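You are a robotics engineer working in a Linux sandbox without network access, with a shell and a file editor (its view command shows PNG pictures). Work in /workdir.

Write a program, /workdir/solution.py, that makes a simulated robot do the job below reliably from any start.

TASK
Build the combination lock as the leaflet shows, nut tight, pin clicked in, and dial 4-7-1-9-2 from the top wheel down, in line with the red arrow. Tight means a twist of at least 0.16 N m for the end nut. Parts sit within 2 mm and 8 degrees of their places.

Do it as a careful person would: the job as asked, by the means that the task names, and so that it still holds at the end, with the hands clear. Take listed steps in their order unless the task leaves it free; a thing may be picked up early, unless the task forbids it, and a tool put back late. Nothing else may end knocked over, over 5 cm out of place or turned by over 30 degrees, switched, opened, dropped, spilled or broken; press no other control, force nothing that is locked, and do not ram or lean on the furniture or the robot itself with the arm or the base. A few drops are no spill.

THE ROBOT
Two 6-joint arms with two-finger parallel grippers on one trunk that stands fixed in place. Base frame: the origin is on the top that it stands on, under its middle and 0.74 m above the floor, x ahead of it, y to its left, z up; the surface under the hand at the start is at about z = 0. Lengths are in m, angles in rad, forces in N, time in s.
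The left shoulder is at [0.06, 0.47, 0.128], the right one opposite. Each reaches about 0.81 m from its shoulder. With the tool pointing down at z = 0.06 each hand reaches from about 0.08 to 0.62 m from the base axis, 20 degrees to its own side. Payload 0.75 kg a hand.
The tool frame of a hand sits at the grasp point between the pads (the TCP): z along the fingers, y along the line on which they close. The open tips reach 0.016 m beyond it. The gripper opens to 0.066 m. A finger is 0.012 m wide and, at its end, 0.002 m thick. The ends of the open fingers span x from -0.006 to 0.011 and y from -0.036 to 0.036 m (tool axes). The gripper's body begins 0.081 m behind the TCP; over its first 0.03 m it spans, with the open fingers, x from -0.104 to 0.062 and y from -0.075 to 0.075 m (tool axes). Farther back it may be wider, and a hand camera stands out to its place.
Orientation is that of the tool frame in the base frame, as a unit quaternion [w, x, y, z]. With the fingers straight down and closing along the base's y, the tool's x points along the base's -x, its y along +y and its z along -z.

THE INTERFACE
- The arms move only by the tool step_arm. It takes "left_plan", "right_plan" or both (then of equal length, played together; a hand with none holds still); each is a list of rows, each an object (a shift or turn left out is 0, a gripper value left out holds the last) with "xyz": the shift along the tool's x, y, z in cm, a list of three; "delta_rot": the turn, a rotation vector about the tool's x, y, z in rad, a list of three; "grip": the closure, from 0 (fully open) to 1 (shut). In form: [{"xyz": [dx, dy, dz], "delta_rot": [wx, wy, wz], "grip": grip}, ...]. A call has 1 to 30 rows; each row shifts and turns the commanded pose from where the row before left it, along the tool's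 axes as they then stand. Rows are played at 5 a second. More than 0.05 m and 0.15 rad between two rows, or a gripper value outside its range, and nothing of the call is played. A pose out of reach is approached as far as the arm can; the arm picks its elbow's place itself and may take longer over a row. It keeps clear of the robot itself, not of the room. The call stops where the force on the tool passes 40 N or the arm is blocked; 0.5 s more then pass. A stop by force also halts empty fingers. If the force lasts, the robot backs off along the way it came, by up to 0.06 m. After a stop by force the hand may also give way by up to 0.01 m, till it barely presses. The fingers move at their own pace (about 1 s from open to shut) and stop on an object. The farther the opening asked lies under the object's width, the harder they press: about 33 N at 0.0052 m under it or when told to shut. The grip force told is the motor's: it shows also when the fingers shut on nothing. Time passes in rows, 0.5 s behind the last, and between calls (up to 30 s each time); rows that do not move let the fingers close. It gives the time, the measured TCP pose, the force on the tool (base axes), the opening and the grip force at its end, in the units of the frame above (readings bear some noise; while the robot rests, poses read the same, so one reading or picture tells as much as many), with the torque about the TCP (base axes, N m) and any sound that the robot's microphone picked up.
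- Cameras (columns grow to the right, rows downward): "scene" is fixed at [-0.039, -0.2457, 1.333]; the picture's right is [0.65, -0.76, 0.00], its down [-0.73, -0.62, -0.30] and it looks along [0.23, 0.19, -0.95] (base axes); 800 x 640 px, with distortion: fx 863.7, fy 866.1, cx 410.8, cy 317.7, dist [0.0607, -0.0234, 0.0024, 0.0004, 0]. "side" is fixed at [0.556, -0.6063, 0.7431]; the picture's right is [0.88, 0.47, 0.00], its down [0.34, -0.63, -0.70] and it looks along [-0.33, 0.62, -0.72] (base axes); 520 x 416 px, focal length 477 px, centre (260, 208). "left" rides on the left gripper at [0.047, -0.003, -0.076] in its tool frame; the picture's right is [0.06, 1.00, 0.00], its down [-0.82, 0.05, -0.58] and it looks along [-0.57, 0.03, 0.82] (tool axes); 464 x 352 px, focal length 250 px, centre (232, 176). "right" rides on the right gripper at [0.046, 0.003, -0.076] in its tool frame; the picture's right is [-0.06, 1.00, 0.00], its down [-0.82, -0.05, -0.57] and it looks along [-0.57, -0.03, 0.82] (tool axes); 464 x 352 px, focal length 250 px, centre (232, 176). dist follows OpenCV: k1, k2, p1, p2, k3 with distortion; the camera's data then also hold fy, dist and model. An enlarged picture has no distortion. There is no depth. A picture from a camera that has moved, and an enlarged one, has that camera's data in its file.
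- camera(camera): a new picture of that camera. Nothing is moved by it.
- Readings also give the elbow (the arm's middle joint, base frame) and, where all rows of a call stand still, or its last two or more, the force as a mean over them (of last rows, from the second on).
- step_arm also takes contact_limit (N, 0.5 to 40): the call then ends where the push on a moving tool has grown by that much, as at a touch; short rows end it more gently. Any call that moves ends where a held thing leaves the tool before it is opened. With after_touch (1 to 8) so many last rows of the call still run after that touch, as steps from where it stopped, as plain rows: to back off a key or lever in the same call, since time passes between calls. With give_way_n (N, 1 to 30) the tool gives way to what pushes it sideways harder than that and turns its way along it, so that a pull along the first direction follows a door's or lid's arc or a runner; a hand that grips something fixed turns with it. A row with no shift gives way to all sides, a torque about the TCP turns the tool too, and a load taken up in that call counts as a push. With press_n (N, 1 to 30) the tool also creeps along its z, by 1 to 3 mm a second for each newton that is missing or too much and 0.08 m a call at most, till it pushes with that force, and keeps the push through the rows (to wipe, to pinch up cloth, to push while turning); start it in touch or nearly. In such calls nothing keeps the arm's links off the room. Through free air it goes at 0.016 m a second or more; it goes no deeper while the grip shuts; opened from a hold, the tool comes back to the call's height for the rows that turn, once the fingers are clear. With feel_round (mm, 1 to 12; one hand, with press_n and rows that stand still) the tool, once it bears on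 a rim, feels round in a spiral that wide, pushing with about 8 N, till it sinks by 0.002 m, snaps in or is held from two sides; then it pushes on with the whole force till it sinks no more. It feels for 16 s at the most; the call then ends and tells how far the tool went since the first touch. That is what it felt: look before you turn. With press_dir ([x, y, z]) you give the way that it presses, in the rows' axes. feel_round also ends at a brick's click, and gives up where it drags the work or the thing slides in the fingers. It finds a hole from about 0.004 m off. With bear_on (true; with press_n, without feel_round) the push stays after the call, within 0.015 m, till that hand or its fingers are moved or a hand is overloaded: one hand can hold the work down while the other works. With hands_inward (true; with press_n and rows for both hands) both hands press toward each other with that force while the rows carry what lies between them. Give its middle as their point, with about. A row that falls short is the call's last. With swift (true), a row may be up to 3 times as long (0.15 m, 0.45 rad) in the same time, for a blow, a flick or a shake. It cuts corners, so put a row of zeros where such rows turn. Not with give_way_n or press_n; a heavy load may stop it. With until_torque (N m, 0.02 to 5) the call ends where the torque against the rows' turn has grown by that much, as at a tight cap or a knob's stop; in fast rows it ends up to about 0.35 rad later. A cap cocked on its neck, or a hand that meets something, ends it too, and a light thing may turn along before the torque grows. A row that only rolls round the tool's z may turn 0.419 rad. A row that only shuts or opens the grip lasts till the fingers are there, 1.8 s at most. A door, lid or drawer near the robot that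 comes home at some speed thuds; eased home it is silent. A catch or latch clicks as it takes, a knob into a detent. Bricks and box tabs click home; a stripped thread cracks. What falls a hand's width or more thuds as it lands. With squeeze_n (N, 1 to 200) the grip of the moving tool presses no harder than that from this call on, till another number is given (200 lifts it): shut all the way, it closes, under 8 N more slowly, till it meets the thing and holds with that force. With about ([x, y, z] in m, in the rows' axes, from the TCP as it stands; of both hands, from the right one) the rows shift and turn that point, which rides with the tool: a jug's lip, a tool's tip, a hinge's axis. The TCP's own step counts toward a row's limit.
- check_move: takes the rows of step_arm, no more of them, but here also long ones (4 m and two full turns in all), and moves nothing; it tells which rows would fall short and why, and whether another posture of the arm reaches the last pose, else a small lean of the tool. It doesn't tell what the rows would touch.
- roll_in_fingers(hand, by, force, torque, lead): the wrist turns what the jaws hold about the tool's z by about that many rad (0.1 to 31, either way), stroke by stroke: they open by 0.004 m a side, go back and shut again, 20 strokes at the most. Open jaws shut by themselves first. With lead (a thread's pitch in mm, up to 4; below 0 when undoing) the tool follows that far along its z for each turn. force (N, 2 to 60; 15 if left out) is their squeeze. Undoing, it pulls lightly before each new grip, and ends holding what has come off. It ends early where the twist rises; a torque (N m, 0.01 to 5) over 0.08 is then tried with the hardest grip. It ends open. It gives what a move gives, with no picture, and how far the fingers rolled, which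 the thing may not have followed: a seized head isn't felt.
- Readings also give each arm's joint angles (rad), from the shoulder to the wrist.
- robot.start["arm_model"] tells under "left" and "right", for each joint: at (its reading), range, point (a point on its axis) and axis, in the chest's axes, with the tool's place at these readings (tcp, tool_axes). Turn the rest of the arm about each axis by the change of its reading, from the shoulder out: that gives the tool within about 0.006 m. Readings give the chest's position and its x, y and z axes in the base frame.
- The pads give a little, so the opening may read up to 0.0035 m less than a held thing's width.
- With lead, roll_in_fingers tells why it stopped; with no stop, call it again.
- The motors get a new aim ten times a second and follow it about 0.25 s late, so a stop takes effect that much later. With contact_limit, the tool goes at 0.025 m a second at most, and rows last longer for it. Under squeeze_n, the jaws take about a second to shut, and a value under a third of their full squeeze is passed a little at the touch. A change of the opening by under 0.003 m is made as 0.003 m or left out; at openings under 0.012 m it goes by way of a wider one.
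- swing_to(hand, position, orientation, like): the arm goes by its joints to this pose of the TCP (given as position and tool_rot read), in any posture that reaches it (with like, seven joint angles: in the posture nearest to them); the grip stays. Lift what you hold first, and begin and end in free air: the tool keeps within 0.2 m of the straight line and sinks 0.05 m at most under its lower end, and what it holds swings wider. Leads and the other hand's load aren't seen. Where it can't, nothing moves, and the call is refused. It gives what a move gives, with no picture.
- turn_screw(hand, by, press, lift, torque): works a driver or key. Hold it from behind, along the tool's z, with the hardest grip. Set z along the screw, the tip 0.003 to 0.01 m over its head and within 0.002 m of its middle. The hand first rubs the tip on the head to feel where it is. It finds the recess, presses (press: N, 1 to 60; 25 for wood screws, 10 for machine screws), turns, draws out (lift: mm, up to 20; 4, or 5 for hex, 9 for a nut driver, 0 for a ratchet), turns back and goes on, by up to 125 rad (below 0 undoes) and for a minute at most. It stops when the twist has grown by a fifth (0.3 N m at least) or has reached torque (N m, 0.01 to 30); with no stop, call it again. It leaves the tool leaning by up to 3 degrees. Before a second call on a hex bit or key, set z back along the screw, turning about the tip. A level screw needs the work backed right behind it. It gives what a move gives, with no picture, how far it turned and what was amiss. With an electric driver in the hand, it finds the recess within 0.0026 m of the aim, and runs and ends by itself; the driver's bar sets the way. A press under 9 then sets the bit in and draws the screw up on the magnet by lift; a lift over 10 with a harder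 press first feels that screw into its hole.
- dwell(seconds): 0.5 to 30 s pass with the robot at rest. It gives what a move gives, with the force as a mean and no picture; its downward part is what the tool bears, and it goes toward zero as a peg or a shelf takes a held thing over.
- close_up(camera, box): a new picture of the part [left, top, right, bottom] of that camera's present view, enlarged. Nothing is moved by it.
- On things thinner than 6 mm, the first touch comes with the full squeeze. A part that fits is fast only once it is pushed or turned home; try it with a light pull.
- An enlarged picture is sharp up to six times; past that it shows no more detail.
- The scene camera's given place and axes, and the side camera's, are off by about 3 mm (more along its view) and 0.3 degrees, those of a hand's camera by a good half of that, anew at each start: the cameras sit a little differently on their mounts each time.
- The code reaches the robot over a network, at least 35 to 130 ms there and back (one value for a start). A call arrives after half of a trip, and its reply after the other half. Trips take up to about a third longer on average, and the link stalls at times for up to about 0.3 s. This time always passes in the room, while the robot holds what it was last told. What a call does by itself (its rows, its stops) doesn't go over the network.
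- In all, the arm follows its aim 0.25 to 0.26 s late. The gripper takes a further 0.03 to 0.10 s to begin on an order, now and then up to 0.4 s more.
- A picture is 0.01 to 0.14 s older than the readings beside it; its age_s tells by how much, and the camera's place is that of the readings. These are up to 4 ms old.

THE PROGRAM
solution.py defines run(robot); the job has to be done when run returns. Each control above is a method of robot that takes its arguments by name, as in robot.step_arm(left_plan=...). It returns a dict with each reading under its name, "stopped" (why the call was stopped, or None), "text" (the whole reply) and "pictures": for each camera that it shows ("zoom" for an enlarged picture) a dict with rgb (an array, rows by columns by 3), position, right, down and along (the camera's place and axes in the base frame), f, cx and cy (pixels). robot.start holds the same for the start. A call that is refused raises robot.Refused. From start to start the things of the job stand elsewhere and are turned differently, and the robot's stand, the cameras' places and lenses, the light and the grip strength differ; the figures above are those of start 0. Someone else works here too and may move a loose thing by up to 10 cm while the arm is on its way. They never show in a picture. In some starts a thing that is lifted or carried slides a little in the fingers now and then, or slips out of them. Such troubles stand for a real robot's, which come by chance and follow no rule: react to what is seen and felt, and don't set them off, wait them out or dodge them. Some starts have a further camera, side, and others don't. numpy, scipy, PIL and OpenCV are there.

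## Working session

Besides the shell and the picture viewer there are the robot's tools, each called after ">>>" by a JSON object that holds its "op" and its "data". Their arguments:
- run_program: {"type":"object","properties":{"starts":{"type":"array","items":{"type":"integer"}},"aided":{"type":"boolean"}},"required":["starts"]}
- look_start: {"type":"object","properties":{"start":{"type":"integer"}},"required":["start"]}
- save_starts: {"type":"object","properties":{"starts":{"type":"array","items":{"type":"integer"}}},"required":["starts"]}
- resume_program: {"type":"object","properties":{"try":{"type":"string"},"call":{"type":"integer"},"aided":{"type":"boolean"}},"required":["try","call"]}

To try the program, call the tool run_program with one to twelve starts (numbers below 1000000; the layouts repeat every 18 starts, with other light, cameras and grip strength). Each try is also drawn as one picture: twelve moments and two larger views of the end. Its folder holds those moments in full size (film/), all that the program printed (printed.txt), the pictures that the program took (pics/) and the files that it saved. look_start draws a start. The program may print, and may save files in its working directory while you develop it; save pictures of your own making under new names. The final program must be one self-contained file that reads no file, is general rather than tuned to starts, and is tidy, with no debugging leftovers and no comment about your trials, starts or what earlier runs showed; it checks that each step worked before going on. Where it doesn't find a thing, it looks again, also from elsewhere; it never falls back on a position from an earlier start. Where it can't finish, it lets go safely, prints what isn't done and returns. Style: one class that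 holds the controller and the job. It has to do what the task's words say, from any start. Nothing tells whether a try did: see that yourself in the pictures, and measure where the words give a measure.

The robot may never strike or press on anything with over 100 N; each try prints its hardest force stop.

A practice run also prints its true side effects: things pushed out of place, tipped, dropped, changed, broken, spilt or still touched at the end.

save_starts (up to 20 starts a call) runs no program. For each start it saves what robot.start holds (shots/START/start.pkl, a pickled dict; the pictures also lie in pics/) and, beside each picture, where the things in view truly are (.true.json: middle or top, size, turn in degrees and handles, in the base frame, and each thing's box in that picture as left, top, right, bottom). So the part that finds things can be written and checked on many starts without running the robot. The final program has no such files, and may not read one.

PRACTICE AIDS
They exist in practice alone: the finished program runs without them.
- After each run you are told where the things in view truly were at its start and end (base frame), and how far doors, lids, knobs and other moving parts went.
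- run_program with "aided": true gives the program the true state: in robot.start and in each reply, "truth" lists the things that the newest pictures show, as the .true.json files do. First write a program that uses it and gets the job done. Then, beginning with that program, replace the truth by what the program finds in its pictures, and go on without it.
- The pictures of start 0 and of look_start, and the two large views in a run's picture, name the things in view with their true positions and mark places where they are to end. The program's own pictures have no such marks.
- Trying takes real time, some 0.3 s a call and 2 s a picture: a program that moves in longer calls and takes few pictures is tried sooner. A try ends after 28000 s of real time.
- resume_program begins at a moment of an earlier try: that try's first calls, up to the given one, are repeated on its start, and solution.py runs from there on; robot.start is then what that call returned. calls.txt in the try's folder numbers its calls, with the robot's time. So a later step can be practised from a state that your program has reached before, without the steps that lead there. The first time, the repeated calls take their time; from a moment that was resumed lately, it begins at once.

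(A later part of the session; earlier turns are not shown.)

```bash
cd /workdir && sed -n 400,760p src/40_class.py
```

```text
        """The height (mm) of the next part on the spindle, or None; unless it is at its seat, seen from three sides."""
        height = None
        for stance in (None, (-0.4, -0.3, 0.03), (0.4, -0.45, 0.04)):
            if self.visit_lock(arm, *stance, (self.lock_top() + 25) * MM) if stance else self.on_axis(arm, FINGERTIPS, 200):
                view = self.look(arm, carry(arm.lock, [0, 0, 0.09 if self.count > 10 else 0.06]), 0.065)
                lock = self.sight_lock(arm, view, more=1)
                height = find_mounted(view, arm.lock if lock is None else lock, self.count) or height
            if self.seated(height):
                break
        return height

    def seated(self, height):
        return height is not None and abs(height - SEATS[self.count]) < SEATED

    def sight_part(self, arm, part):
        """Finds a loose part from above it and notes its pose; tells whether it was there."""
        kind, reach = PARTS[part.kind], 0.035 if len(arm.sightings) < 3 else 0.02
        view = self.look(arm, carry(part.frame, [0, 0, 0.8 * kind.height * MM]), reach + 0.025)
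        yaws = np.arange(12) * np.pi / 12 if part.kind == "hub" else [0]
        guesses = [nudge(part.frame, np.r_[0, 0, z, 0, 0, yaw]) for yaw in yaws for z in np.linspace(-reach, reach, 5) / 2.5]
        start, _ = search_shape(view, kind.shape, guesses, reach)
        fit = fit_shape([view], kind.shape, start, LOOSE_FIT)
        if fit.support < 0.6:
            return False
        level = part.frame[2, 3]
        truth = upright(np.r_[part.frame[:2, 3], level], yaw_of(fit.frame))
        place = 0.003 if part.surveyed else 0.1
        seen = self.learn(arm, view, fit, truth, [place, place, 0.2 * MM, 0.004, 0.004, 1])
        flat = upright(np.r_[seen[:2, 3], level], yaw_of(seen))
        part.frame = fit_shape([view], kind.shape, seen, [0.01, 0.01, 0.5 * MM, 0.005, 0.005, 0.2], flat, (3, 2, 2)).frame
        if part.kind == "wheel":
            part.frame = turned_to_digits(self.look(arm, part.frame[:3, 3], 0.02), part.frame, not part.surveyed)
        part.frame = upright(np.r_[part.frame[:2, 3], level], yaw_of(part.frame))
        part.surveyed = False
        return True

    def sight_held(self, arm):
        """Measures how the part sits in the fingers; tells whether it is there."""
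        if not self.holds(arm):
            return False
        kind = PARTS[arm.held.kind]
        middle = carry(self.tool(arm) @ arm.held.frame, [0, 0, kind.height / 2 * MM])
        view = self.look(arm, middle, 0.035 if arm.held.kind != "pin" else 0.05)
        axes = np.kron(np.eye(2), view.tool[:3, :3])
        spread = axes @ np.diag(np.square([0.003, 0.7 * MM, 0.003, 0.015, 0.08, 0.1])) @ axes.T
        known, shape = view.tool @ arm.held.frame, kind.shape
        place = carry(invert(arm.lock), known[:3, 3]) / MM
        on_spindle = np.hypot(*place[:2]) < 8 and place[2] < SPINDLE_TOP - 9
        if on_spindle:
            shape = threaded(shape, place[2])
        fit = fit_shape([view], shape, known, spread)
        if fit.support < (0.45 if on_spindle else 0.7):
            guesses = [nudge(known, axes @ np.r_[0, 0, z, 0, tilt, 0]) for z in (-0.004, 0, 0.004) for tilt in (-0.3, 0, 0.3)]
            start, _ = search_shape(view, shape, guesses, 0.012)
            other = fit_shape([view], shape, start, 4 * spread)
            fit = other if other.support > fit.support + 0.05 else fit
        if fit.support < (0.4 if on_spindle else 0.5):
            return False
        arm.held.frame = invert(view.tool) @ (turned_to_digits(view, fit.frame, True) if arm.held.kind == "wheel"
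                                              else fit.frame)
        return True

    # ------------------------------------------------------------ picking and placing

    def grasp_pose(self, part, yaw, lean):
        tips = (PARTS[part.kind].tips + 5 * abs(np.sin(lean))) * MM
        return tool_pose(carry(part.frame, [0, 0, tips]), yaw, lean, 0.5 if part.kind == "nut" else PAD_X)

    def strain(self, arm, tool, above=0.04):
        """How awkward a pose is for the arm; infinite where it is out of reach."""
        need = max(stretch(arm.chain, tool), stretch(arm.chain, lift(tool, above)))
        twist = abs(wrap(np.arctan2(-tool[0, 1], tool[1, 1]) - bearing(arm.chain, tool[:3, 3])))
        if need > 0.975 or need < 0.3 or twist > 2.8:
            return np.inf
        return 30 * max(need - 0.93, 0) + 0.08 * twist ** 2

    def mounting_turn(self, arm, hold, keyed=True):
        """The best turn of a part held so about the lock's axis, and how awkward mounting it then is."""
        turns = np.arange(24) * np.pi / 12
        if keyed and STACK[self.count] in KEYED:
            turns = [0, np.pi] if STACK[self.count] == "hub" else [FREE_RUNNING[self.count // 2]]
        options = []
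        for angle in turns:
            tool = arm.lock @ upright([0, 0, (SPINDLE_TOP + 4) * MM], angle) @ invert(hold)
            aside = wrap(np.arctan2(-tool[0, 1], tool[1, 1]) - 0.8 * bearing(arm.chain, arm.lock[:3, 3]))
            options.append((self.strain(arm, tool, 0.012) + 0.5 * aside ** 2, angle))
        return min(options)[::-1]

    def plan_grasp(self, arm, part, to_mount):
        """The best way for arm to take part: its cost and the tool's pose, or None."""
        boxes, balls, options = hand_boxes(PARTS[part.kind].opening), self.obstacles(arm, but=part), []
        keyed = part.kind == "hub" or part.kind == "wheel" and not part.surveyed
        for lean in PARTS[part.kind].leans if to_mount else (-0.35, -0.55, -0.75, -0.17, 0.0):
            mounting = None
            for yaw in np.arange(36) * np.pi / 18:
                tool = self.grasp_pose(part, yaw, lean)
                cost = self.strain(arm, tool, 0.06 if part.kind == "pin" else 0.04)
                if not np.isfinite(cost):
                    continue
                if to_mount and (mounting is None or keyed):
                    mounting = self.mounting_turn(arm, invert(tool) @ part.frame, keyed)[1]
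                cost += mounting + 2 * abs(lean) if to_mount else 4 * abs(lean + 0.4)
                cost += sum(penalty for other, penalty in arm.tried
                            if np.linalg.norm(offset(tool, other) * [20, 20, 20, 3, 3, 3]) < 1)
                if np.isfinite(cost):
                    room = min(clearance(lift(tool, height), boxes, balls) for height in (0, 0.02, 0.04))
                    if room > 2 * MM:
                        options.append((cost + 150 * max(0.012 - room, 0), tool))
        for cost, tool in sorted(options, key=lambda option: option[0]):
            if posture(arm.chain, tool, arm.errors) is not None:
                return Record(cost=cost, tool=tool, arm=arm, part=part)
        return None

    def best_grasp(self, kind, to_mount):
        """The cheapest grasp of a part of that kind, if possible of one that a hand has seen.

        The nut is left to an arm that reaches the lock with ease."""
        enough = max(0.88, min(map(self.stretch_at_lock, self.arms))) if kind == "nut" and to_mount else np.inf
        parts = [part for part in self.loose if part.kind == kind]
        plans = [self.plan_grasp(arm, part, to_mount) for arm in self.arms if self.stretch_at_lock(arm) <= enough
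                 for part in [part for part in parts if not part.surveyed] or parts]
        return min((plan for plan in plans if plan is not None), key=lambda plan: plan.cost, default=None)

    def hover(self, arm, part, to_mount):
        """Brings the open hand over a part for the best grasp that the robot allows; gives that plan, or None."""
        for _ in range(30):
            plan, height = self.plan_grasp(arm, part, to_mount), 0.06 if len(arm.sightings) < 3 else 0.035
            if plan is None:
                break
            while stretch(arm.chain, lift(plan.tool, height)) > 0.975:
                height -= 0.004
            if self.travel(arm, lift(plan.tool, height), PARTS[part.kind].opening + 8, height + 0.012):
                return plan
            arm.tried.append((plan.tool, np.inf))
        return None

    def pick(self, arm, part, to_mount):
        """Takes a loose part and lifts it; tells whether the hand holds it."""
        kind = PARTS[part.kind]
        for _ in range(3):
            plan, planned, practised = self.hover(arm, part, to_mount), part.frame, len(arm.sightings) > 2
            if plan is None or not self.sight_part(arm, part):
                return False
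            change = offset(part.frame, planned)
            turned = to_mount and part.kind in KEYED and abs(wrap(change[5], KEYED[part.kind])) > 0.3
            if practised and np.linalg.norm(change[:2]) < 0.012 and not turned:
                break
        goal = nudge(plan.tool, np.r_[change[:2], 0, 0, 0, 0])
        arm.tried.append((goal, 1.0))
        self.steer(arm, lift(goal, 0.016), opening=kind.opening)
        self.settle(arm, goal, 1.2 * MM)
        if self.lower(arm, lift(goal, -0.6 * MM), 0.009) > 0.004:
            self.rise(arm, 0.03)
            return False
        if not self.take(arm, part.kind, part.frame):
            self.let_go(arm, 0.035)
            return False
        self.loose = [other for other in self.loose if other is not part]
        self.rise(arm, 0.045 if part.kind == "pin" else 0.035)
        return self.sight_held(arm)

    def take(self, arm, kind, frame):
        """Shuts the fingers on a part at frame; tells whether they hold it."""
        self.grip(arm, 0)
        arm.held = Record(kind=kind, frame=invert(self.tool(arm)) @ frame, origin=frame)
        arm.held.frame[1, 3] = 0
        return self.holds(arm)

    def let_go(self, arm, rise):
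        self.grip(arm, PARTS[arm.held.kind].opening)
        arm.held = None
        self.rise(arm, rise)

    def free_spot(self, arm):
        """Where arm can lay down what it holds so that it is best mounted from there: the part's pose, or None."""
        balls, boxes, options = self.obstacles(arm), hand_boxes(PARTS[arm.held.kind].opening), []
        low = balls[balls[:, 2] < 0.1]
        nearer = min(self.arms, key=self.stretch_at_lock)
        for spot in (np.array([x, y, 0]) for x in np.arange(0.08, 0.5, 0.02) for y in np.arange(-0.3, 0.31, 0.02)):
            room = np.min(np.linalg.norm(low[:, :2] - spot[:2], axis=1) - low[:, 3])
            ahead = upright(spot, yaw_of(tool_pose(spot, bearing(arm.chain, spot), 0) @ arm.held.frame))
            cost = (self.strain(nearer, tool_pose(spot, bearing(nearer.chain, spot), 0), 0.06)
                    + self.strain(arm, ahead @ invert(arm.held.frame)) + 40 * max(0.07 - room, 0))
            if room > 0.033 and np.isfinite(cost):
                options.append((cost + 0.5 * np.linalg.norm(spot - self.lock[:3, 3]), ahead))
        found = []
        for cost, ahead in sorted(options, key=lambda option: option[0])[:25]:
            for frame in (ahead @ upright([0, 0, 0], angle) for angle in (0, 0.4, -0.4, 0.8, -0.8)):
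                tool = frame @ invert(arm.held.frame)
                if (np.isfinite(self.strain(arm, tool)) and posture(arm.chain, tool, arm.errors) is not None
                        and min(clearance(lift(tool, height), boxes, balls) for height in (0, 0.02, 0.04)) > 0.012):
                    plan = self.plan_grasp(nearer, Record(kind=arm.held.kind, frame=frame, surveyed=False), True)
                    found += [(cost + plan.cost, frame)] if plan is not None else []
                    break
            if len(found) == 5:
                break
        return min(found, key=lambda option: option[0], default=(0, None))[1]

    def lay_down(self, arm):
        """Lays the held ring on a free spot of the table, or sets the pin back in its stand; tells whether it did."""
        spot, hover = (self.free_spot(arm), 0.03) if arm.held.kind != "pin" else (arm.held.origin, 0.04)
        if spot is None or not self.travel(arm, lift(spot, hover) @ invert(arm.held.frame)) or not self.holds(arm):
            return False
        self.sight_held(arm)
        goal = spot @ invert(arm.held.frame)
        self.lower(arm, lift(goal, 0.004))
        self.lower(arm, lift(goal, -0.007), 0.005)
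        there = self.tool(arm) @ arm.held.frame
        self.loose.append(Record(kind=arm.held.kind, frame=upright(np.r_[there[:2, 3], spot[2, 3]], yaw_of(there)),
                                 surveyed=False))
        self.let_go(arm, 0.035)
        return True

    def fetch(self, kind):
        """Gets a part into a hand that can mount it, by way of a free spot if need be; gives that arm, or None."""
        plan = self.best_grasp(kind, True)
        if kind == "wheel" and plan is not None and plan.cost <= AWKWARD:  # its digits decide how it is best taken
            if not (self.take_over(plan.arm) and self.hover(plan.arm, plan.part, True)
                    and self.sight_part(plan.arm, plan.part)):
                return None
            plan = self.best_grasp(kind, True)
        if kind != "pin" and (plan is None or plan.cost > AWKWARD):
            relay = self.best_grasp(kind, False)
            if relay is not None:
                self.make_room(relay.arm)
                if not (self.pick(relay.arm, relay.part, False) and self.lay_down(relay.arm)):
                    return None
                plan = self.best_grasp(kind, True)
        if plan is not None and self.take_over(plan.arm) and self.pick(plan.arm, plan.part, True):
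            return plan.arm
        return None

    # ------------------------------------------------------------ the hand round the spindle

    def straddle_pose(self, arm, tips, twist=0.0, back=0.0):
        """The tool on the lock's axis, its fingertips at that height (mm), rolled clockwise by twist."""
        heading = bearing(arm.chain, arm.lock[:3, 3])
        spot = carry(arm.lock, [0, 0, tips * MM]) - back * np.array([np.cos(heading), np.sin(heading), 0])
        return tool_pose(spot, heading - twist, 0, 0)

    def twist(self, arm):
        return yaw_of(invert(self.straddle_pose(arm, 0)) @ self.tool(arm))

    def roll_to(self, arm, twist, step=0.4, **options):
        change, lead = twist - self.twist(arm), yaw_of(invert(arm.read) @ arm.aim)
        return self.roll(arm, change - lead + np.sign(change) * ROLL_LAG, step, **options)

    def on_axis(self, arm, frame, below):
        """The height (mm) of a frame that rides with the tool, if it is at the spindle and below that; else None."""
        place = carry(invert(arm.lock) @ self.tool(arm), frame[:3, 3]) / MM
        return place[2] if np.hypot(*place[:2]) < 20 and place[2] < below else None

    def straddle(self, arm):
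        """Brings the open hand round the spindle from the side."""
        if self.on_axis(arm, FINGERTIPS, ENTRY_TIPS + 5) is None or self.tool(arm)[2, 2] > -0.995:
            self.back_out(arm)
            if not self.travel(arm, self.straddle_pose(arm, ENTRY_TIPS, back=0.05), WIDE):
                raise RuntimeError("the %s arm finds no way to the lock" % arm.name)
            self.steer(arm, self.straddle_pose(arm, ENTRY_TIPS), 0.01)
        if arm.gap < WIDE - 10:
            self.grip(arm, WIDE)

    def back_out(self, arm):
        """Takes the hand, and what it holds, clear of the spindle."""
        if arm.lock is None:
            return
        lowest = self.on_axis(arm, FINGERTIPS if arm.held is None else arm.held.frame, SPINDLE_TOP + 5)
        if lowest is not None:
            self.rise(arm, (SPINDLE_TOP + 10 - lowest) * MM)
        if arm.held is None and self.on_axis(arm, FINGERTIPS, self.lock_top() + 3) is not None:
            tool = self.tool(arm)
            slot = unit(tool[:3, 0] * [1, 1, 0])
            self.steer(arm, nudge(tool, np.r_[0.05 * slot * np.sign(slot @ (arm.chain.shoulder - tool[:3, 3])), 0, 0, 0]), 0.01)

    def roll_room(self, arm, tips):
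        """The least and the greatest twist that the hand round the spindle has room for."""
        boxes, balls, ends = hand_boxes(WIDE), self.obstacles(arm), []
        balls = balls[np.linalg.norm(balls[:, :2] - arm.lock[:2, 3], axis=1) > 0.06]
        for way in (-1, 1):
            twists = [0.3 * way]
            for twist in way * np.arange(0.4, 2.55, 0.1):
                if min(clearance(self.straddle_pose(arm, z, twist), boxes, balls) for z in (tips, ENTRY_TIPS)) < 0.012:
                    break
                twists.append(twist)
            while len(twists) > 3 and not self.allowed(arm, [
                    arm.aim @ upright([0, 0, 0], share * (twists[-1] - self.twist(arm))) for share in np.linspace(0.1, 1, 10)]):
                del twists[-3:]
            ends.append(twists[-1])
        return ends

    def surround(self, arm, twist, low, high, pad_x=0.0):
        """Centres the open hand on the spindle at that twist, its tips between two heights; tells whether it did."""
        self.settle(arm, self.straddle_pose(arm, high, self.twist(arm)), 2 * MM)
        self.roll_to(arm, twist)
        goal = self.straddle_pose(arm, (low + high) / 2, twist) @ pose([-pad_x * MM, 0, 0])
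        if self.miss(arm, goal)[2] < -6 * MM:
            self.settle(arm, goal, 1.5 * MM)
            self.lower(arm, goal)
        for attempt in range(12):
            miss = self.miss(arm, goal)
            level = abs(miss[2]) < (high - low) / 2 * MM
            if level and np.hypot(*miss[:2]) < (0.9 if attempt < 6 else 1.6) * MM and abs(miss[3:]).max() < 0.03:
                return True
            self.steer(arm, lift(goal, -miss[2] * level))
        return False

    def retake(self, arm, height):
        """Takes hold of the next part where it hangs on the spindle."""
        kind = STACK[self.count]
        self.straddle(arm)
        self.surround(arm, 0.0, height + PARTS[kind].tips - 0.5, height + PARTS[kind].tips + 4)
        if not self.take(arm, kind, arm.lock @ upright([0, 0, height * MM])):
            self.let_go(arm, 0.0)

    # ------------------------------------------------------------ building

    def aim_at_lock(self, arm, angle, height):
        """Looks at the held part and the lock; gives the tool's pose for the part at height on the spindle."""
        view = self.look(arm, carry(arm.lock, [0, 0, 0.06]), 0.065)
        if not self.sight_held(arm):
            return None
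        self.hide_held(arm, view)
        lock = self.sight_lock(arm, view)
        return (arm.lock if lock is None else lock) @ upright([0, 0, height * MM], angle) @ invert(arm.held.frame)

    def pass_rim(self, arm, angle, rim, depth):
        """Gets the held part past an edge at height rim by depth (mm), feeling for the way with small offsets."""
        for x, y, twist in PECKS:
            goal = self.aim_at_lock(arm, angle + twist * (arm.held.kind == "hub"), rim)
            if goal is None:
                return False
            goal = nudge(goal, np.r_[arm.lock[:3, :3] @ [x * MM, y * MM, 0], 0, 0, 0])
            if self.settle(arm, goal, 1.5 * MM):
                self.lower(arm, lift(goal, 3.5 * MM))
                self.settle(arm, goal, 0.7 * MM, 4)
                if self.lower(arm, lift(goal, -depth * MM), 0.005) < (depth - min(depth / 2, 3.5)) * MM:
                    return True
            self.rise(arm, 7 * MM)
        return False

    def enter(self, arm, depth):
        """Carries the held part over the spindle and past its top; gives the part's turn about it, or None."""
        self.back_out(arm)
        angle, _ = self.mounting_turn(arm, arm.held.frame)
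        over = arm.lock @ upright([0, 0, (SPINDLE_TOP + 12) * MM], angle) @ invert(arm.held.frame)
        beside = nudge(over, np.r_[0.04 * unit((arm.chain.shoulder - arm.lock[:3, 3]) * [1, 1, 0]), 0, 0, 0])
        if not self.travel(arm, beside):
            return None
        for _ in range(3):
            if self.miss(arm, beside)[2] > 2.5 * MM:
                self.steer(arm, beside)
        self.steer(arm, over, 0.01)
        return angle if self.pass_rim(arm, angle, SPINDLE_TOP, depth) else None

    def thread_on(self, arm):
        """Puts the held ring on the spindle and carries it down to its seat; tells whether it let go of it there."""
        kind, seat = STACK[self.count], SEATS[self.count]
        angle = self.enter(arm, 7)
        if angle is None or kind != "collar" and not self.pass_rim(arm, angle, FLATS_TOP if kind == "hub" else seat + 9, 7):
            return False
        here = self.tool(arm)
```

```bash
cd /workdir && sed -n 760,1068p src/40_class.py; cat dev_common.py t8.py t8_base.py
```

```text
        here = self.tool(arm)
        goal = lift(here, seat * MM - (here @ arm.held.frame)[2, 3])
        for twist in (0, 0.02, -0.02, 0):
            if self.lower(arm, goal, 0.008) < 3 * MM:
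                break
            self.rise(arm, 4 * MM)
            goal = self.aim_at_lock(arm, angle + twist, seat)
            if goal is None:
                return False
        self.let_go(arm, 0.0)
        self.back_out(arm)
        return True

    def grip_nut(self, arm):
        """Shuts the fingers round the spindle; tells whether it is the nut that they have."""
        self.grip(arm, 0)
        return -3.5 < arm.gap - PARTS["nut"].width < 0.7

    def ease_round(self, arm, angle):
        """Rolls clockwise by angle in short steps; tells whether it went without the twist rising."""
        torques, count = [0.11], int(angle / 0.18) + 1
        for _ in range(count):
            if not self.roll(arm, angle / count, 0.06) or arm.torque > np.median(torques) + 0.12:
                return False
            torques.append(arm.torque)
        return True

    def run_nut(self, arm, angle, gently=False):
        """Turns the nut clockwise by angle, stroke by stroke; tells whether it ran freely."""
        self.straddle(arm)
        start, end = self.roll_room(arm, NUT_TIPS[0])[::int(np.sign(angle))]
        left, free, limit = angle / (end - start), True, 0.13 if angle > 0 else 0.4
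        for _ in range(int(left) + 5):
            if left > 0.02 and free and self.surround(arm, start, *NUT_TIPS):
                if self.grip_nut(arm):
                    stroke = min(left, 1) * (end - start)
                    free = self.ease_round(arm, stroke) if gently else self.roll(arm, stroke, 0.3, until_torque=limit)
                    left -= 1
                self.grip(arm, PARTS["nut"].opening)
        return free

    def tighten(self, arm):
        """Twists the seated nut in small steps till it bears well over what counts as tight; tells whether it did."""
        self.straddle(arm)
        if not self.surround(arm, -0.4, *NUT_TIPS, PAD_X):
            return False
        idle, torques = [], [0.0]
        for _ in range(7):
            self.roll(arm, 0.02)
            idle.append(arm.torque)
        if self.grip_nut(arm):
            while len(torques) < 25 and np.mean(torques[-2:]) < TIGHT and self.roll(arm, 0.015):
                torques.append(arm.torque - np.mean(idle[2:]))
        self.grip(arm, PARTS["nut"].opening)
        return np.mean(torques[-2:]) >= TIGHT or np.mean(torques[-6:]) > 0.85 * TIGHT

    def screw_on(self, arm):
        """Starts the held nut on the thread, runs it down, slowly at last, and tightens it; tells whether it is tight."""
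        height = self.on_axis(arm, arm.held.frame, SPINDLE_TOP - 2.5)
        if height is not None:
            self.lower(arm, lift(self.tool(arm), -4 * MM))
        elif self.enter(arm, 5.5) is None:
            return False
        brisk = 2 * np.pi * ((THREAD_TOP - 0.4 if height is None else height - 1) - SEATS[self.count]) / THREAD_PITCH
        start = self.twist(arm)
        if brisk > 6 and np.linalg.norm(arm.held.frame[:2, 3]) < 2.5 * MM:
            self.roll_to(arm, self.roll_room(arm, NUT_TIPS[0])[1], 0.1, until_torque=0.13)
        brisk -= self.twist(arm) - start
        self.let_go(arm, 0.0)
        free = brisk < 0.5 or self.run_nut(arm, brisk)
        for _ in range(8):
            free = free and self.run_nut(arm, 4.5, gently=True)
            if not self.seated(self.sight_mounted(arm)):
                if not free:
                    self.run_nut(arm, -np.pi)
                return False
            if not free and self.tighten(arm):
                return True
            free = True
        return False

    def press_home(self, arm, floor):
        """Pushes down harder and harder till the pin clicks or the tips near floor (mm); tells whether it clicked."""
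        goal, sag = self.tool(arm), arm.sag
        for _ in range(25):
            clicked = "snap" in arm.heard or "click" in arm.heard
            if clicked or arm.force[2] > 34 or (self.tool(arm) @ FINGERTIPS)[2, 3] < floor * MM:
                break
            self.steer(arm, lift(goal, -self.miss(arm, goal)[2] - 4 * MM), 0.004)
        for share in (0.5, 0.5, 0):
            arm.sag = sag + share * (arm.sag - sag)
            self.steer(arm, lift(goal, -self.miss(arm, goal)[2]))
        return clicked

    def push_in(self, arm):
        """Sets the held pin into the spindle and pushes it home, if need be with the palm; tells whether it clicked."""
        if self.on_axis(arm, arm.held.frame, SPINDLE_TOP - 8) is None:
            arm.heard = ""
            if self.enter(arm, 9) is None:
                return False
        here = self.tool(arm)
        goal = lift(here, SEATS[-1] * MM - (here @ arm.held.frame)[2, 3])
        self.lower(arm, goal, 0.006)
        self.settle(arm, goal, 1.5 * MM, 2)
        clicked = self.holds(arm) and self.press_home(arm, SPINDLE_TOP + 3)
        deep = self.holds(arm) and self.miss(arm, goal)[2] > -8 * MM
        self.grip(arm, WIDE)
        arm.held = None
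        if deep and not clicked:
            self.straddle(arm)
            if self.surround(arm, 0.0, 66, 76):
                self.lower(arm, self.straddle_pose(arm, SEATS[1]), 0.006)
                clicked = self.press_home(arm, SEATS[1])
        self.rise(arm, 0.025)
        return clicked

    def mount(self, arm):
        """Brings the held part to its place; tells whether it is seen there."""
        kind = STACK[self.count]
        for _ in range(3):
            done = self.holds(arm) and {"nut": self.screw_on, "pin": self.push_in}.get(kind, self.thread_on)(arm)
            if self.holds(arm):
                if kind != "pin":
                    return False
                continue
            if arm.held is not None:
                self.let_go(arm, 0.0)
                self.back_out(arm)
            height = self.sight_mounted(arm)
            if self.seated(height) and (done if kind in ("nut", "pin") else kind != "wheel" or self.runs_free(arm)):
                return True
            if height is not None:
                arm = self.arm_for_lock()
                self.retake(arm, height)
            if arm.held is None or kind not in ("nut", "pin"):
                return False
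        return False

    def empty_hands(self):
        for arm in self.arms:
            if self.holds(arm) and (arm.held.kind != "nut" or self.on_axis(arm, arm.held.frame, SPINDLE_TOP - 3) is None):
                self.back_out(arm)
                self.lay_down(arm)
            if arm.held is not None:
                self.let_go(arm, 0.0)

    def add_part(self):
        """Gets the next part to its place; after a setback it looks afresh at where everything is."""
        kind = STACK[self.count]
        for arm in self.arms:
            arm.tried = []
        for _ in range(7):
            arm = self.fetch(kind) if any(part.kind == kind for part in self.loose) else self.arm_for_lock()
            if arm is not None and self.mount(arm):
                return
            self.empty_hands()
            self.survey()
        raise RuntimeError("the %s does not get to its place" % kind)

    # ------------------------------------------------------------ dialling

    def read_wheels(self, arm, wheels, views):
        """The counterclockwise turns that wheels still need, from that many views at least; None where in doubt."""
        scores, turns = [], [None]
        for yaw, lean in ((-0.2, -0.4), (-0.8, -0.4), (0.4, -0.4), (-0.5, -0.25), (-1.2, -0.4), (0.1, -0.6)):
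            if self.visit_lock(arm, yaw, lean, 0.035, 0.145):
                view = self.look(arm, carry(arm.lock, [0, 0, 0.07]), 0.048)
                lock = self.sight_lock(arm, view, more=1)
                lock = arm.lock if lock is None else lock
                if self.count == len(STACK):
                    lock = fit_shape([view], stack_shape, lock, STACK_PLAY, widths=(8, 6, 4, 3, 2, 2)).frame
                scores.append([wheel_scores(view, lock @ upright([0, 0, SEATS[2 * wheel + 1] * MM], DIALLED[wheel]))
                               for wheel in wheels])
                turns = [best_turn(wheel) for wheel in zip(*scores)]
            if len(scores) >= views and None not in turns:
                return -np.array(turns)
        return None

    def runs_free(self, arm):
        """Whether the wheel just put on can be dialled from where it stands."""
        wheel = self.count // 2
        turns = self.read_wheels(arm, [wheel], 1)
        return turns is None or abs(turns[0]) < 0.1 or abs(DIALLED[wheel] - turns[0] - FREE_RUNNING[wheel]) < 0.24

    def turn_wheel(self, arm, wheel, angle, ease):
        """Turns a wheel clockwise by angle; with ease it lifts it a little, which frees a wheel that binds."""
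        seat = SEATS[2 * wheel + 1]
        self.straddle(arm)
        angle = np.clip(angle, -1, 1)
        twist, tips = -angle / 2, (seat - 1.5, seat + 2.5)
        if wheel == 0:  # the palm meets the pin before the tips are all the way down
            self.surround(arm, twist, seat + 10, seat + 22)
            lowest = seat + 2 + self.lower(arm, self.straddle_pose(arm, seat + 2, twist), 0.005) / MM
            tips = (lowest - 3, lowest + 0.9)
        if self.surround(arm, twist, *tips):
            self.grip(arm, 0)
            end, level = self.twist(arm) + angle, self.tool(arm)[2, 3]
            for _ in range(5 * ease):
                if self.tool(arm)[2, 3] < level + 0.6 * MM:
                    self.play(arm, [lift(arm.aim, 1.5 * MM)])
            self.roll_to(arm, end, 0.06, until_torque=0.15)
            self.grip(arm, WIDE)

    def dial(self):
        """Sets the wheels from the top one down, and reads them, till they all show the code."""
        arm, tries = self.arm_for_lock(), np.zeros(len(CODE), int)
        for _ in range(12):
            turns = self.read_wheels(arm, range(len(CODE)), 2)
            if turns is None:
                raise RuntimeError("the wheels cannot be read")
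            wrong = np.flatnonzero(abs(turns) > np.where(tries < 2, DIAL_AIM, DIAL_LIMIT))
            if not len(wrong):
                return
            for wheel in wrong[::-1]:
                self.turn_wheel(arm, wheel, -turns[wheel] + 0.02 * np.sign(turns[wheel]), tries[wheel] > 1)
                tries[wheel] += 1
        raise RuntimeError("the wheels do not get to the code")

    # ------------------------------------------------------------ finding things

    def tiles(self, camera, count):
        """A fixed camera's whole picture, and count by count enlarged ones that cover it."""
        whole, share = make_view(self.robot.camera(camera=camera)["pictures"][camera]), 4 / (3 * count)
        corners = [whole.size * [a, b] for a in np.linspace(0, 1 - share, count) for b in np.linspace(0, 1 - share, count)]
        boxes = [np.r_[corner, corner + share * whole.size].round().tolist() for corner in corners]
        return whole, [make_view(self.robot.close_up(camera=camera, box=box)["pictures"]["zoom"]) for box in boxes]

    def outlooks(self):
        """Pictures of the table: by the fixed cameras, with the arms parked in two ways, then by the hands."""
        for swing, camera, count in ((0.45, "scene", 4), (0.45, "side", 3), (1.1, "scene", 4)):
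            if camera in self.robot.start["pictures"]:
                for arm in self.arms:
                    self.park(arm, swing)
                yield self.tiles(camera, count)
        for arm in self.arms if self.lock is not None else []:
            spots = [np.array([x, y * np.sign(arm.chain.shoulder[1]), 0])
                     for x in np.arange(0.08, 0.5, 0.12) for y in np.arange(0.02, 0.45, 0.12)]
            for spot in sorted(spots, key=lambda spot: np.linalg.norm(spot - self.lock[:3, 3])):
                if any(part.kind == STACK[self.count] for part in self.loose):
                    return
                heading = bearing(arm.chain, spot)
                self.make_room(arm)
                if self.travel(arm, tool_pose(spot + [-0.02 * np.cos(heading), -0.02 * np.sin(heading), 0.18], heading, -0.1)):
                    view = self.look(arm, spot, 0.09)
                    yield view, [view]

    def is_clear(self, spot):
        """Whether nothing that is known stands at a spot of the table."""
        taken = [(self.lock, 0.04), (self.stand, 0.035)] + [(part.frame, 0.022) for part in self.loose]
        if self.leaflet is not None:
            ahead, aside, _ = carry(invert(self.leaflet), spot)
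            if ahead > 0 and abs(aside) < 0.21:
                return False
        return all(frame is None or np.linalg.norm(spot[:2] - frame[:2, 3]) > room for frame, room in taken)

    def survey(self):
        """Finds the lock, the leaflet and the parts still to be mounted; while one is missing it looks on."""
        self.loose = []
        for whole, views in self.outlooks():
            table = table_colour(whole)
            for view in views:
                view.table = table
            if self.lock is None:
                self.lock = self.arms[0].lock = self.arms[1].lock = find_lock(views)
                if self.lock is None:
                    continue
            if self.leaflet is None:
                self.leaflet = find_leaflet(whole, views)
            for view in views:
                hide(view, carry(self.lock, np.vstack([circle(19, 20), circle(19, self.lock_top())])[:, :3]))
            missing = list(STACK[self.count:])
            for part in self.loose:
                missing.remove(part.kind)
            stand = find_stand(views) if "pin" in missing else None
            if stand is not None:
                self.stand = stand
                self.loose.append(Record(kind="pin", frame=lift(stand, PIN_REST * MM), surveyed=True))
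            self.loose += find_rings(views, missing, self.is_clear)
            if len(self.loose) == len(STACK) - self.count and self.leaflet is not None:
                return
        if self.lock is None:
            raise RuntimeError("the lock is nowhere to be seen")

    # ------------------------------------------------------------ the job

    def work(self):
        try:
            self.survey()
            for arm in self.arms:
                self.sight_fingers(arm)
            while self.count < len(STACK):
                self.add_part()
                self.count += 1
            self.dial()
        except (RuntimeError, self.robot.Refused) as trouble:
            print("Not done: %s; left to do: %s." % (trouble, ", ".join(STACK[self.count:] + ["dialling"])))
        self.withdraw()

    def withdraw(self):
        try:
            self.empty_hands()
            for arm in self.arms:
                self.park(arm)
        except (RuntimeError, self.robot.Refused) as trouble:
            print("The hands are not parked: %s." % trouble)


def run(robot):
    LockBuilder(robot).work()


# ================================================================ development only
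import pickle, time, sys, os, traceback
np.set_printoptions(precision=2, suppress=True, linewidth=220)
LOG = open("log.txt", "w")
U6 = np.array([1e3] * 3 + [57.3] * 3)
DEPTH = [0]
NOW = Record(t=0, calls=0, truth=[], t0=time.time(), n=0, reply=None)
def log(*a):
    print("%6.1f c%03d" % (NOW.t, NOW.calls), " " * DEPTH[0], *a, file=LOG, flush=True)
class Spy:
    def __init__(s, robot):
        s.robot = robot; s.start = robot.start; s.Refused = robot.Refused
        NOW.truth = robot.start.get("truth", [])
    def __getattr__(s, name):
        f = getattr(s.robot, name)
        def call(**kw):
            r = f(**kw); NOW.calls += 1; NOW.t = r.get("time", NOW.t)
            if r.get("truth"): NOW.truth = r["truth"]
            if name not in ("close_up", "camera", "check_move"):
                NOW.reply = r
                odd = {k: v for k, v in r.items() if v is not None and not any(k.startswith(p) for p in ("left_", "right_", "chest", "time", "text", "pictures", "truth", "stops so far")) and "joints allow" not in k}
                if odd: log("   !!", name, odd)
            if name == "check_move" and "every row" not in r["text"]: log("   check_move:", r["text"][:200])
            return r
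        return call
def draw(view, items, scale=1.5):
    im = (255 * (view.rgb[..., ::-1] / 255.) ** 0.65).astype(np.uint8); im = cv2.resize(im, None, fx=scale, fy=scale, interpolation=cv2.INTER_CUBIC)
    m = cv2.resize(view.free, im.shape[1::-1], interpolation=0); im[(m == 0) & (cv2.dilate(m, np.ones((3, 3))) > 0)] = (255, 128, 0)
    for k, (shape, frame) in enumerate(items):
        for p in outline(view, shape, frame)[1]:
            cv2.circle(im, tuple(np.round(np.clip(((p + .5) * scale - .5) * 16, -1e6, 1e6)).astype(int).tolist()), 16, [(0, 0, 255), (0, 255, 0), (255, 0, 255)][k % 3], -1, cv2.LINE_AA, 4)
    return im
_fit = fit_shape
FITS = []; KEEP = False; NOW.kind = None
def fit_shape(views, shape, start, *a, **k):
    f = _fit(views, shape, start, *a, **k)
    FITS.append((views[0], shape, f)); del FITS[:-8]
    return f
def snap(tag):
    if not FITS: return
    v, s, f = FITS[-1]; NOW.n += 1
    cv2.imwrite("d%03d_c%03d_%s.jpg" % (NOW.n, NOW.calls, tag), draw(v, [(s, f.frame)]))
    if KEEP: pickle.dump((v.rgb, v.frame, v.focal, v.centre, np.packbits(v.free), f.frame, getattr(v, "tool", None), getattr(s, "tag", None), NOW.kind), open("d%03d_%s.pkl" % (NOW.n, tag), "wb"))
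    return "sup " + " ".join("%.2f/%d" % (x[2].support, x[2].count) for x in FITS if x[0] is v) + " d%03d" % NOW.n
def short(x):
    if isinstance(x, np.ndarray) and x.shape == (4, 4): return "[%.1f %.1f %.1f]" % tuple(x[:3, 3] * 1e3)
    if isinstance(x, Record): return getattr(x, "name", None) or getattr(x, "kind", None) or ("cost %.2f" % x.cost if hasattr(x, "cost") else "rec")
    if isinstance(x, (float, np.floating)): return "%.4f" % x
    return str(x)[:60]
def trace(name, after=None, quiet=False):
    f = getattr(LockBuilder, name, None)
    if f is None: return
    def g(self, *a, **k):
        if not quiet: log(name, *[short(x) for x in a], *["%s=%s" % (n, short(x)) for n, x in k.items()])
        DEPTH[0] += 1; NOW.kind = self.count
        try: r = f(self, *a, **k)
        finally: DEPTH[0] -= 1
        extra = after(self, r, *a, **k) if after else ""
        if quiet or r is not None or extra: log(name, "->", short(r), extra)
        return r
    setattr(LockBuilder, name, g)
def _steer(self, r, arm, goal, *a, **k):
    t = self.tool(arm); m = self.miss(arm, goal)
    return "z %.1f miss %s sag %s F %s gap %.1f" % (t[2, 3] * 1e3, (m * U6).round(1), (arm.sag * 1e3).round().astype(int), arm.force, arm.gap)
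trace("steer", _steer, True); trace("travel", _steer, True)
trace("grip", lambda s, r, arm, o: "gap %.1f z %.1f" % (arm.gap, s.tool(arm)[2, 3] * 1e3), True)
def _res(s, arm): return "res %s" % (s.explain(arm, arm.sightings[-1])[0] * U6).round(2) if arm.sightings else ""
trace("sight_lock", lambda s, r, arm, v, *a, **k: "%s %s %s" % (snap("lock"), _res(s, arm), "" if r is None else "local %s" % (offset(r, arm.lock) * U6).round(2)), True)
trace("sight_part", lambda s, r, arm, p: "%s %s %s yaw %.1f" % (snap("part"), _res(s, arm), short(p.frame), np.degrees(yaw_of(p.frame))), True)
trace("sight_fingers", lambda s, r, arm: "%s %s" % (snap("fingers"), arm.errors[12:] * 1e3), True)
trace("sight_held", lambda s, r, arm, *a: "%s held %s gap %.1f" % (snap("held"), (offset(arm.held.frame @ pose(axes=DOWN), np.eye(4))[:3] * 1e3).round(2), arm.gap) + " axis %s yaw %.1f" % (np.degrees(arm.held.frame[:2, 2]).round(1), np.degrees(np.arctan2(arm.held.frame[1, 0], arm.held.frame[0, 0]))), True)
trace("best_grasp", lambda s, r, *a: "" if r is None else "%s %s lean %.2f" % (r.arm.name, short(r.part.frame), np.arccos(-r.tool[2, 2])), True); trace("free_spot", None, True)
for _n in ("pick", "thread_on", "learn_lock", "lower", "settle", "let_go", "pass_rim", "fetch", "lay_down", "park"): trace(_n)
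KINDS = {"wheel hub": "hub", "number wheel": "wheel", "thrust collar": "collar", "end nut": "nut", "locking pin": "pin"}
def truth_survey(job):
    things = {(t["name"], tuple(t["centre"])): t for t in job.robot.start["truth"] if "combination" in t["name"]}
    for cam in ("scene", "side"):
        try: r = job.robot.camera(camera=cam)
        except Exception: continue
        for t in r["truth"]: things[t["name"], tuple(t["centre"])] = t
    job.loose = []; pickle.dump(list(things.values()), open("truth%03d.pkl" % NOW.calls, "wb"))
    for t in things.values():
        c, yaw = np.array(t["centre"]), np.radians(t["yaw"] + 90)
        if t["name"] == "combination lock body" and job.lock is None: job.lock = upright([c[0] + 0.0017, c[1], 0], yaw)
    for t in things.values():
        c, yaw = np.array(t["centre"]), np.radians(t["yaw"] + 90)
        if t["name"] == "pin stand": job.stand = upright([c[0], c[1], 0], yaw)
        elif "leaflet" in t["name"]: job.leaflet = upright([c[0], c[1], 0], yaw) @ pose([-0.0965, 0, 0])
        elif t["name"] in KINDS and np.linalg.norm(c[:2] - job.lock[:2, 3]) > 0.01:
            job.loose.append(Record(kind=KINDS[t["name"]], frame=upright([c[0], c[1], t["foot_top_z"][0]], yaw), surveyed=True))
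def near_lock(job):
    for t in NOW.truth:
        if np.linalg.norm(np.array(t["centre"][:2]) - job.lock[:2, 3]) < 0.04:
            log("   TRUE", t["name"], t["centre"], t["yaw"], t["tilt"], t["foot_top_z"])

def save_state(job):
    state = {k: v for k, v in job.__dict__.items() if k != "robot"}
    pickle.dump(state, open("state_%02d_c%d.pkl" % (job.count, NOW.calls), "wb")); log("STATE saved", job.count, NOW.calls)
def load_state(robot, path):
    job = LockBuilder.__new__(LockBuilder); job.__dict__.update(pickle.load(open(path, "rb"))); job.robot = Spy(robot)
    NOW.calls = int(path.split("_c")[-1][:-4])
    return job
def save_tiles(job):
    for name in ("scene", "side"):
        if name in job.robot.start["pictures"]:
            h, w = np.asarray(job.robot.start["pictures"][name]["rgb"]).shape[:2]
            tiles = [job.robot.camera(camera=name)["pictures"][name]]
            for i in range(4 if name == "scene" else 0):
                for j in range(4):
                    tiles.append(job.robot.close_up(camera=name, box=[round(i * w * 2 / 9), round(j * h * 2 / 9), round(i * w * 2 / 9 + w / 3), round(j * h * 2 / 9 + h / 3)])["pictures"]["zoom"])
            pickle.dump((tiles, [(a.chain, a.joints) for a in job.arms]), open("tiles_%s.pkl" % name, "wb"))
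def show(job, arm, tag, z=.105, extent=.04):
    v = job.look(arm, carry(arm.lock, [0, 0, z]), extent); NOW.n += 1
    cv2.imwrite("d%03d_c%03d_%s.jpg" % (NOW.n, NOW.calls, tag), draw(v, [(lock_shape(job.count), arm.lock)])); tops()
    pickle.dump((v.rgb, v.frame, v.focal, v.centre, np.packbits(v.free), arm.lock, v.tool, None, job.count), open("d%03d_%s.pkl" % (NOW.n, tag), "wb"))
    pickle.dump(NOW.truth, open("d%03d_%s.truth" % (NOW.n, tag), "wb"))
    return v
def tops():
    log("   TRUE", *["%s %s %s %s;" % (t["name"][-4:], t["centre"], t["yaw"], t["tilt"]) for t in NOW.truth if t["name"] in ("end nut", "combination lock body", "locking pin")])
LEADS = []
_play = LockBuilder.play
def play(self, arm, frames, *a, **k):
    ok = _play(self, arm, frames, *a, **k)
    if ok:
        q = inverse(arm.chain, arm.aim @ invert(invert(forward(arm.chain, arm.joints)[0]) @ arm.read), arm.joints)
        if q is not None: LEADS.append(np.r_[arm.joints, q - arm.joints, forward(arm.chain, arm.joints)[1].T @ np.r_[arm.force, NOW.reply[arm.name + "_wrist_torque"]]])
        if len(LEADS) % 10 == 0: np.save("leads.npy", LEADS)
    return ok
LockBuilder.play = play
def _true(job):
    return " ".join("%s@%.0f/%s" % (t["name"].split()[-1], t["foot_top_z"][0] * 1e3, t["yaw"]) for t in sorted(NOW.truth, key=lambda t: t["centre"][2])
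                    if t["name"] in KINDS and np.linalg.norm(np.array(t["centre"][:2]) - job.lock[:2, 3]) < 0.03)
def _dial(job, r, arm):
    yaws = [t["yaw"] for t in sorted(NOW.truth, key=lambda t: t["centre"][2]) if t["name"] == "number wheel"]
    return "%s true %s %s %s" % (np.degrees(r).round(), [wrap(270 - 36 * c - y, 360) for c, y in zip(CODE, yaws)], snap("dial"), [t["yaw"] for t in NOW.truth if t["name"] in ("end nut", "combination lock body")])
def _stock(job, r):
    for k, t in enumerate(NOW.tiles[-1:]): cv2.imwrite("survey_c%03d.jpg" % NOW.calls, t.rgb[..., ::-1])
    return "lock %s leaflet %s %s" % (short(job.lock), short(job.leaflet), " ".join("%s%s" % (p.kind, short(p.frame)) for p in job.loose))
NOW.tiles = []
def _tiles(job, r, camera, n):
    NOW.tiles = [r[0]]
    if NOW.calls > 60: pickle.dump([(v.rgb, v.frame, v.focal, v.centre, v.dist) for v in [r[0]] + r[1]], open("tiles_c%03d_%s.pkl" % (NOW.calls, camera), "wb"))
    return camera
trace("tiles", _tiles, True)
trace("roll", lambda s, r, arm, a, *x, **k: "%.2f twist %.3f torque %.3f F %s gap %.1f %s" % (a, s.twist(arm), arm.torque, arm.force, arm.gap, short(s.tool(arm))), True)
trace("sight_mounted", lambda s, r, arm: "%s TRUE %s" % (snap("seat"), _true(s)))
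trace("read_dial", _dial); trace("survey", _stock); trace("roll_room", None, True)
trace("add_part", lambda s, r: (save_state(s), "DONE %d %s real %.0f" % (s.count, STACK[s.count], time.time() - NOW.t0))[1])
for _n in ("mount", "enter", "retake", "run_nut", "tighten", "screw_on", "push_in", "turn_wheel", "empty_hands", "surround", "dial", "press_home", "hover"): trace(_n)
def run(robot):
    job = LockBuilder(Spy(robot))
    try: job.work()
    except Exception: log(traceback.format_exc()); print(traceback.format_exc())
    log("real time", time.time() - NOW.t0)
def _true(job):
    return " ".join("%s@%.0f/%s" % (t["name"].split()[-1], t["foot_top_z"][0] * 1e3, t["yaw"]) for t in sorted(NOW.truth, key=lambda t: t["centre"][2])
                    if t["name"] in KINDS and np.linalg.norm(np.array(t["centre"][:2]) - job.lock[:2, 3]) < 0.03)
def _dial(job, r, arm):
    yaws = [t["yaw"] for t in sorted(NOW.truth, key=lambda t: t["centre"][2]) if t["name"] == "number wheel"]
    return "%s true %s %s %s" % (np.degrees(r).round(), [wrap(270 - 36 * c - y, 360) for c, y in zip(CODE, yaws)], snap("dial"), [t["yaw"] for t in NOW.truth if t["name"] in ("end nut", "combination lock body")])
def _stock(job, r):
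    for k, t in enumerate(NOW.tiles[-1:]): cv2.imwrite("survey_c%03d.jpg" % NOW.calls, t.rgb[..., ::-1])
    return "lock %s leaflet %s %s" % (short(job.lock), short(job.leaflet), " ".join("%s%s" % (p.kind, short(p.frame)) for p in job.loose))
NOW.tiles = []
def _tiles(job, r, camera, n):
    NOW.tiles = [r[0]]
    if NOW.calls > 60: pickle.dump([(v.rgb, v.frame, v.focal, v.centre, v.dist) for v in [r[0]] + r[1]], open("tiles_c%03d_%s.pkl" % (NOW.calls, camera), "wb"))
    return camera
trace("tiles", _tiles, True)
trace("roll", lambda s, r, arm, a, *x, **k: "%.2f twist %.3f torque %.3f F %s gap %.1f %s" % (a, s.twist(arm), arm.torque, arm.force, arm.gap, short(s.tool(arm))), True)
trace("sight_mounted", lambda s, r, arm: "%s TRUE %s" % (snap("seat"), _true(s)))
trace("read_dial", _dial); trace("survey", _stock); trace("roll_room", None, True)
trace("add_part", lambda s, r: (save_state(s), "DONE %d %s real %.0f" % (s.count, STACK[s.count], time.time() - NOW.t0))[1])
for _n in ("mount", "enter", "retake", "run_nut", "tighten", "screw_on", "push_in", "turn_wheel", "empty_hands", "surround", "dial", "press_home", "hover"): trace(_n)
```

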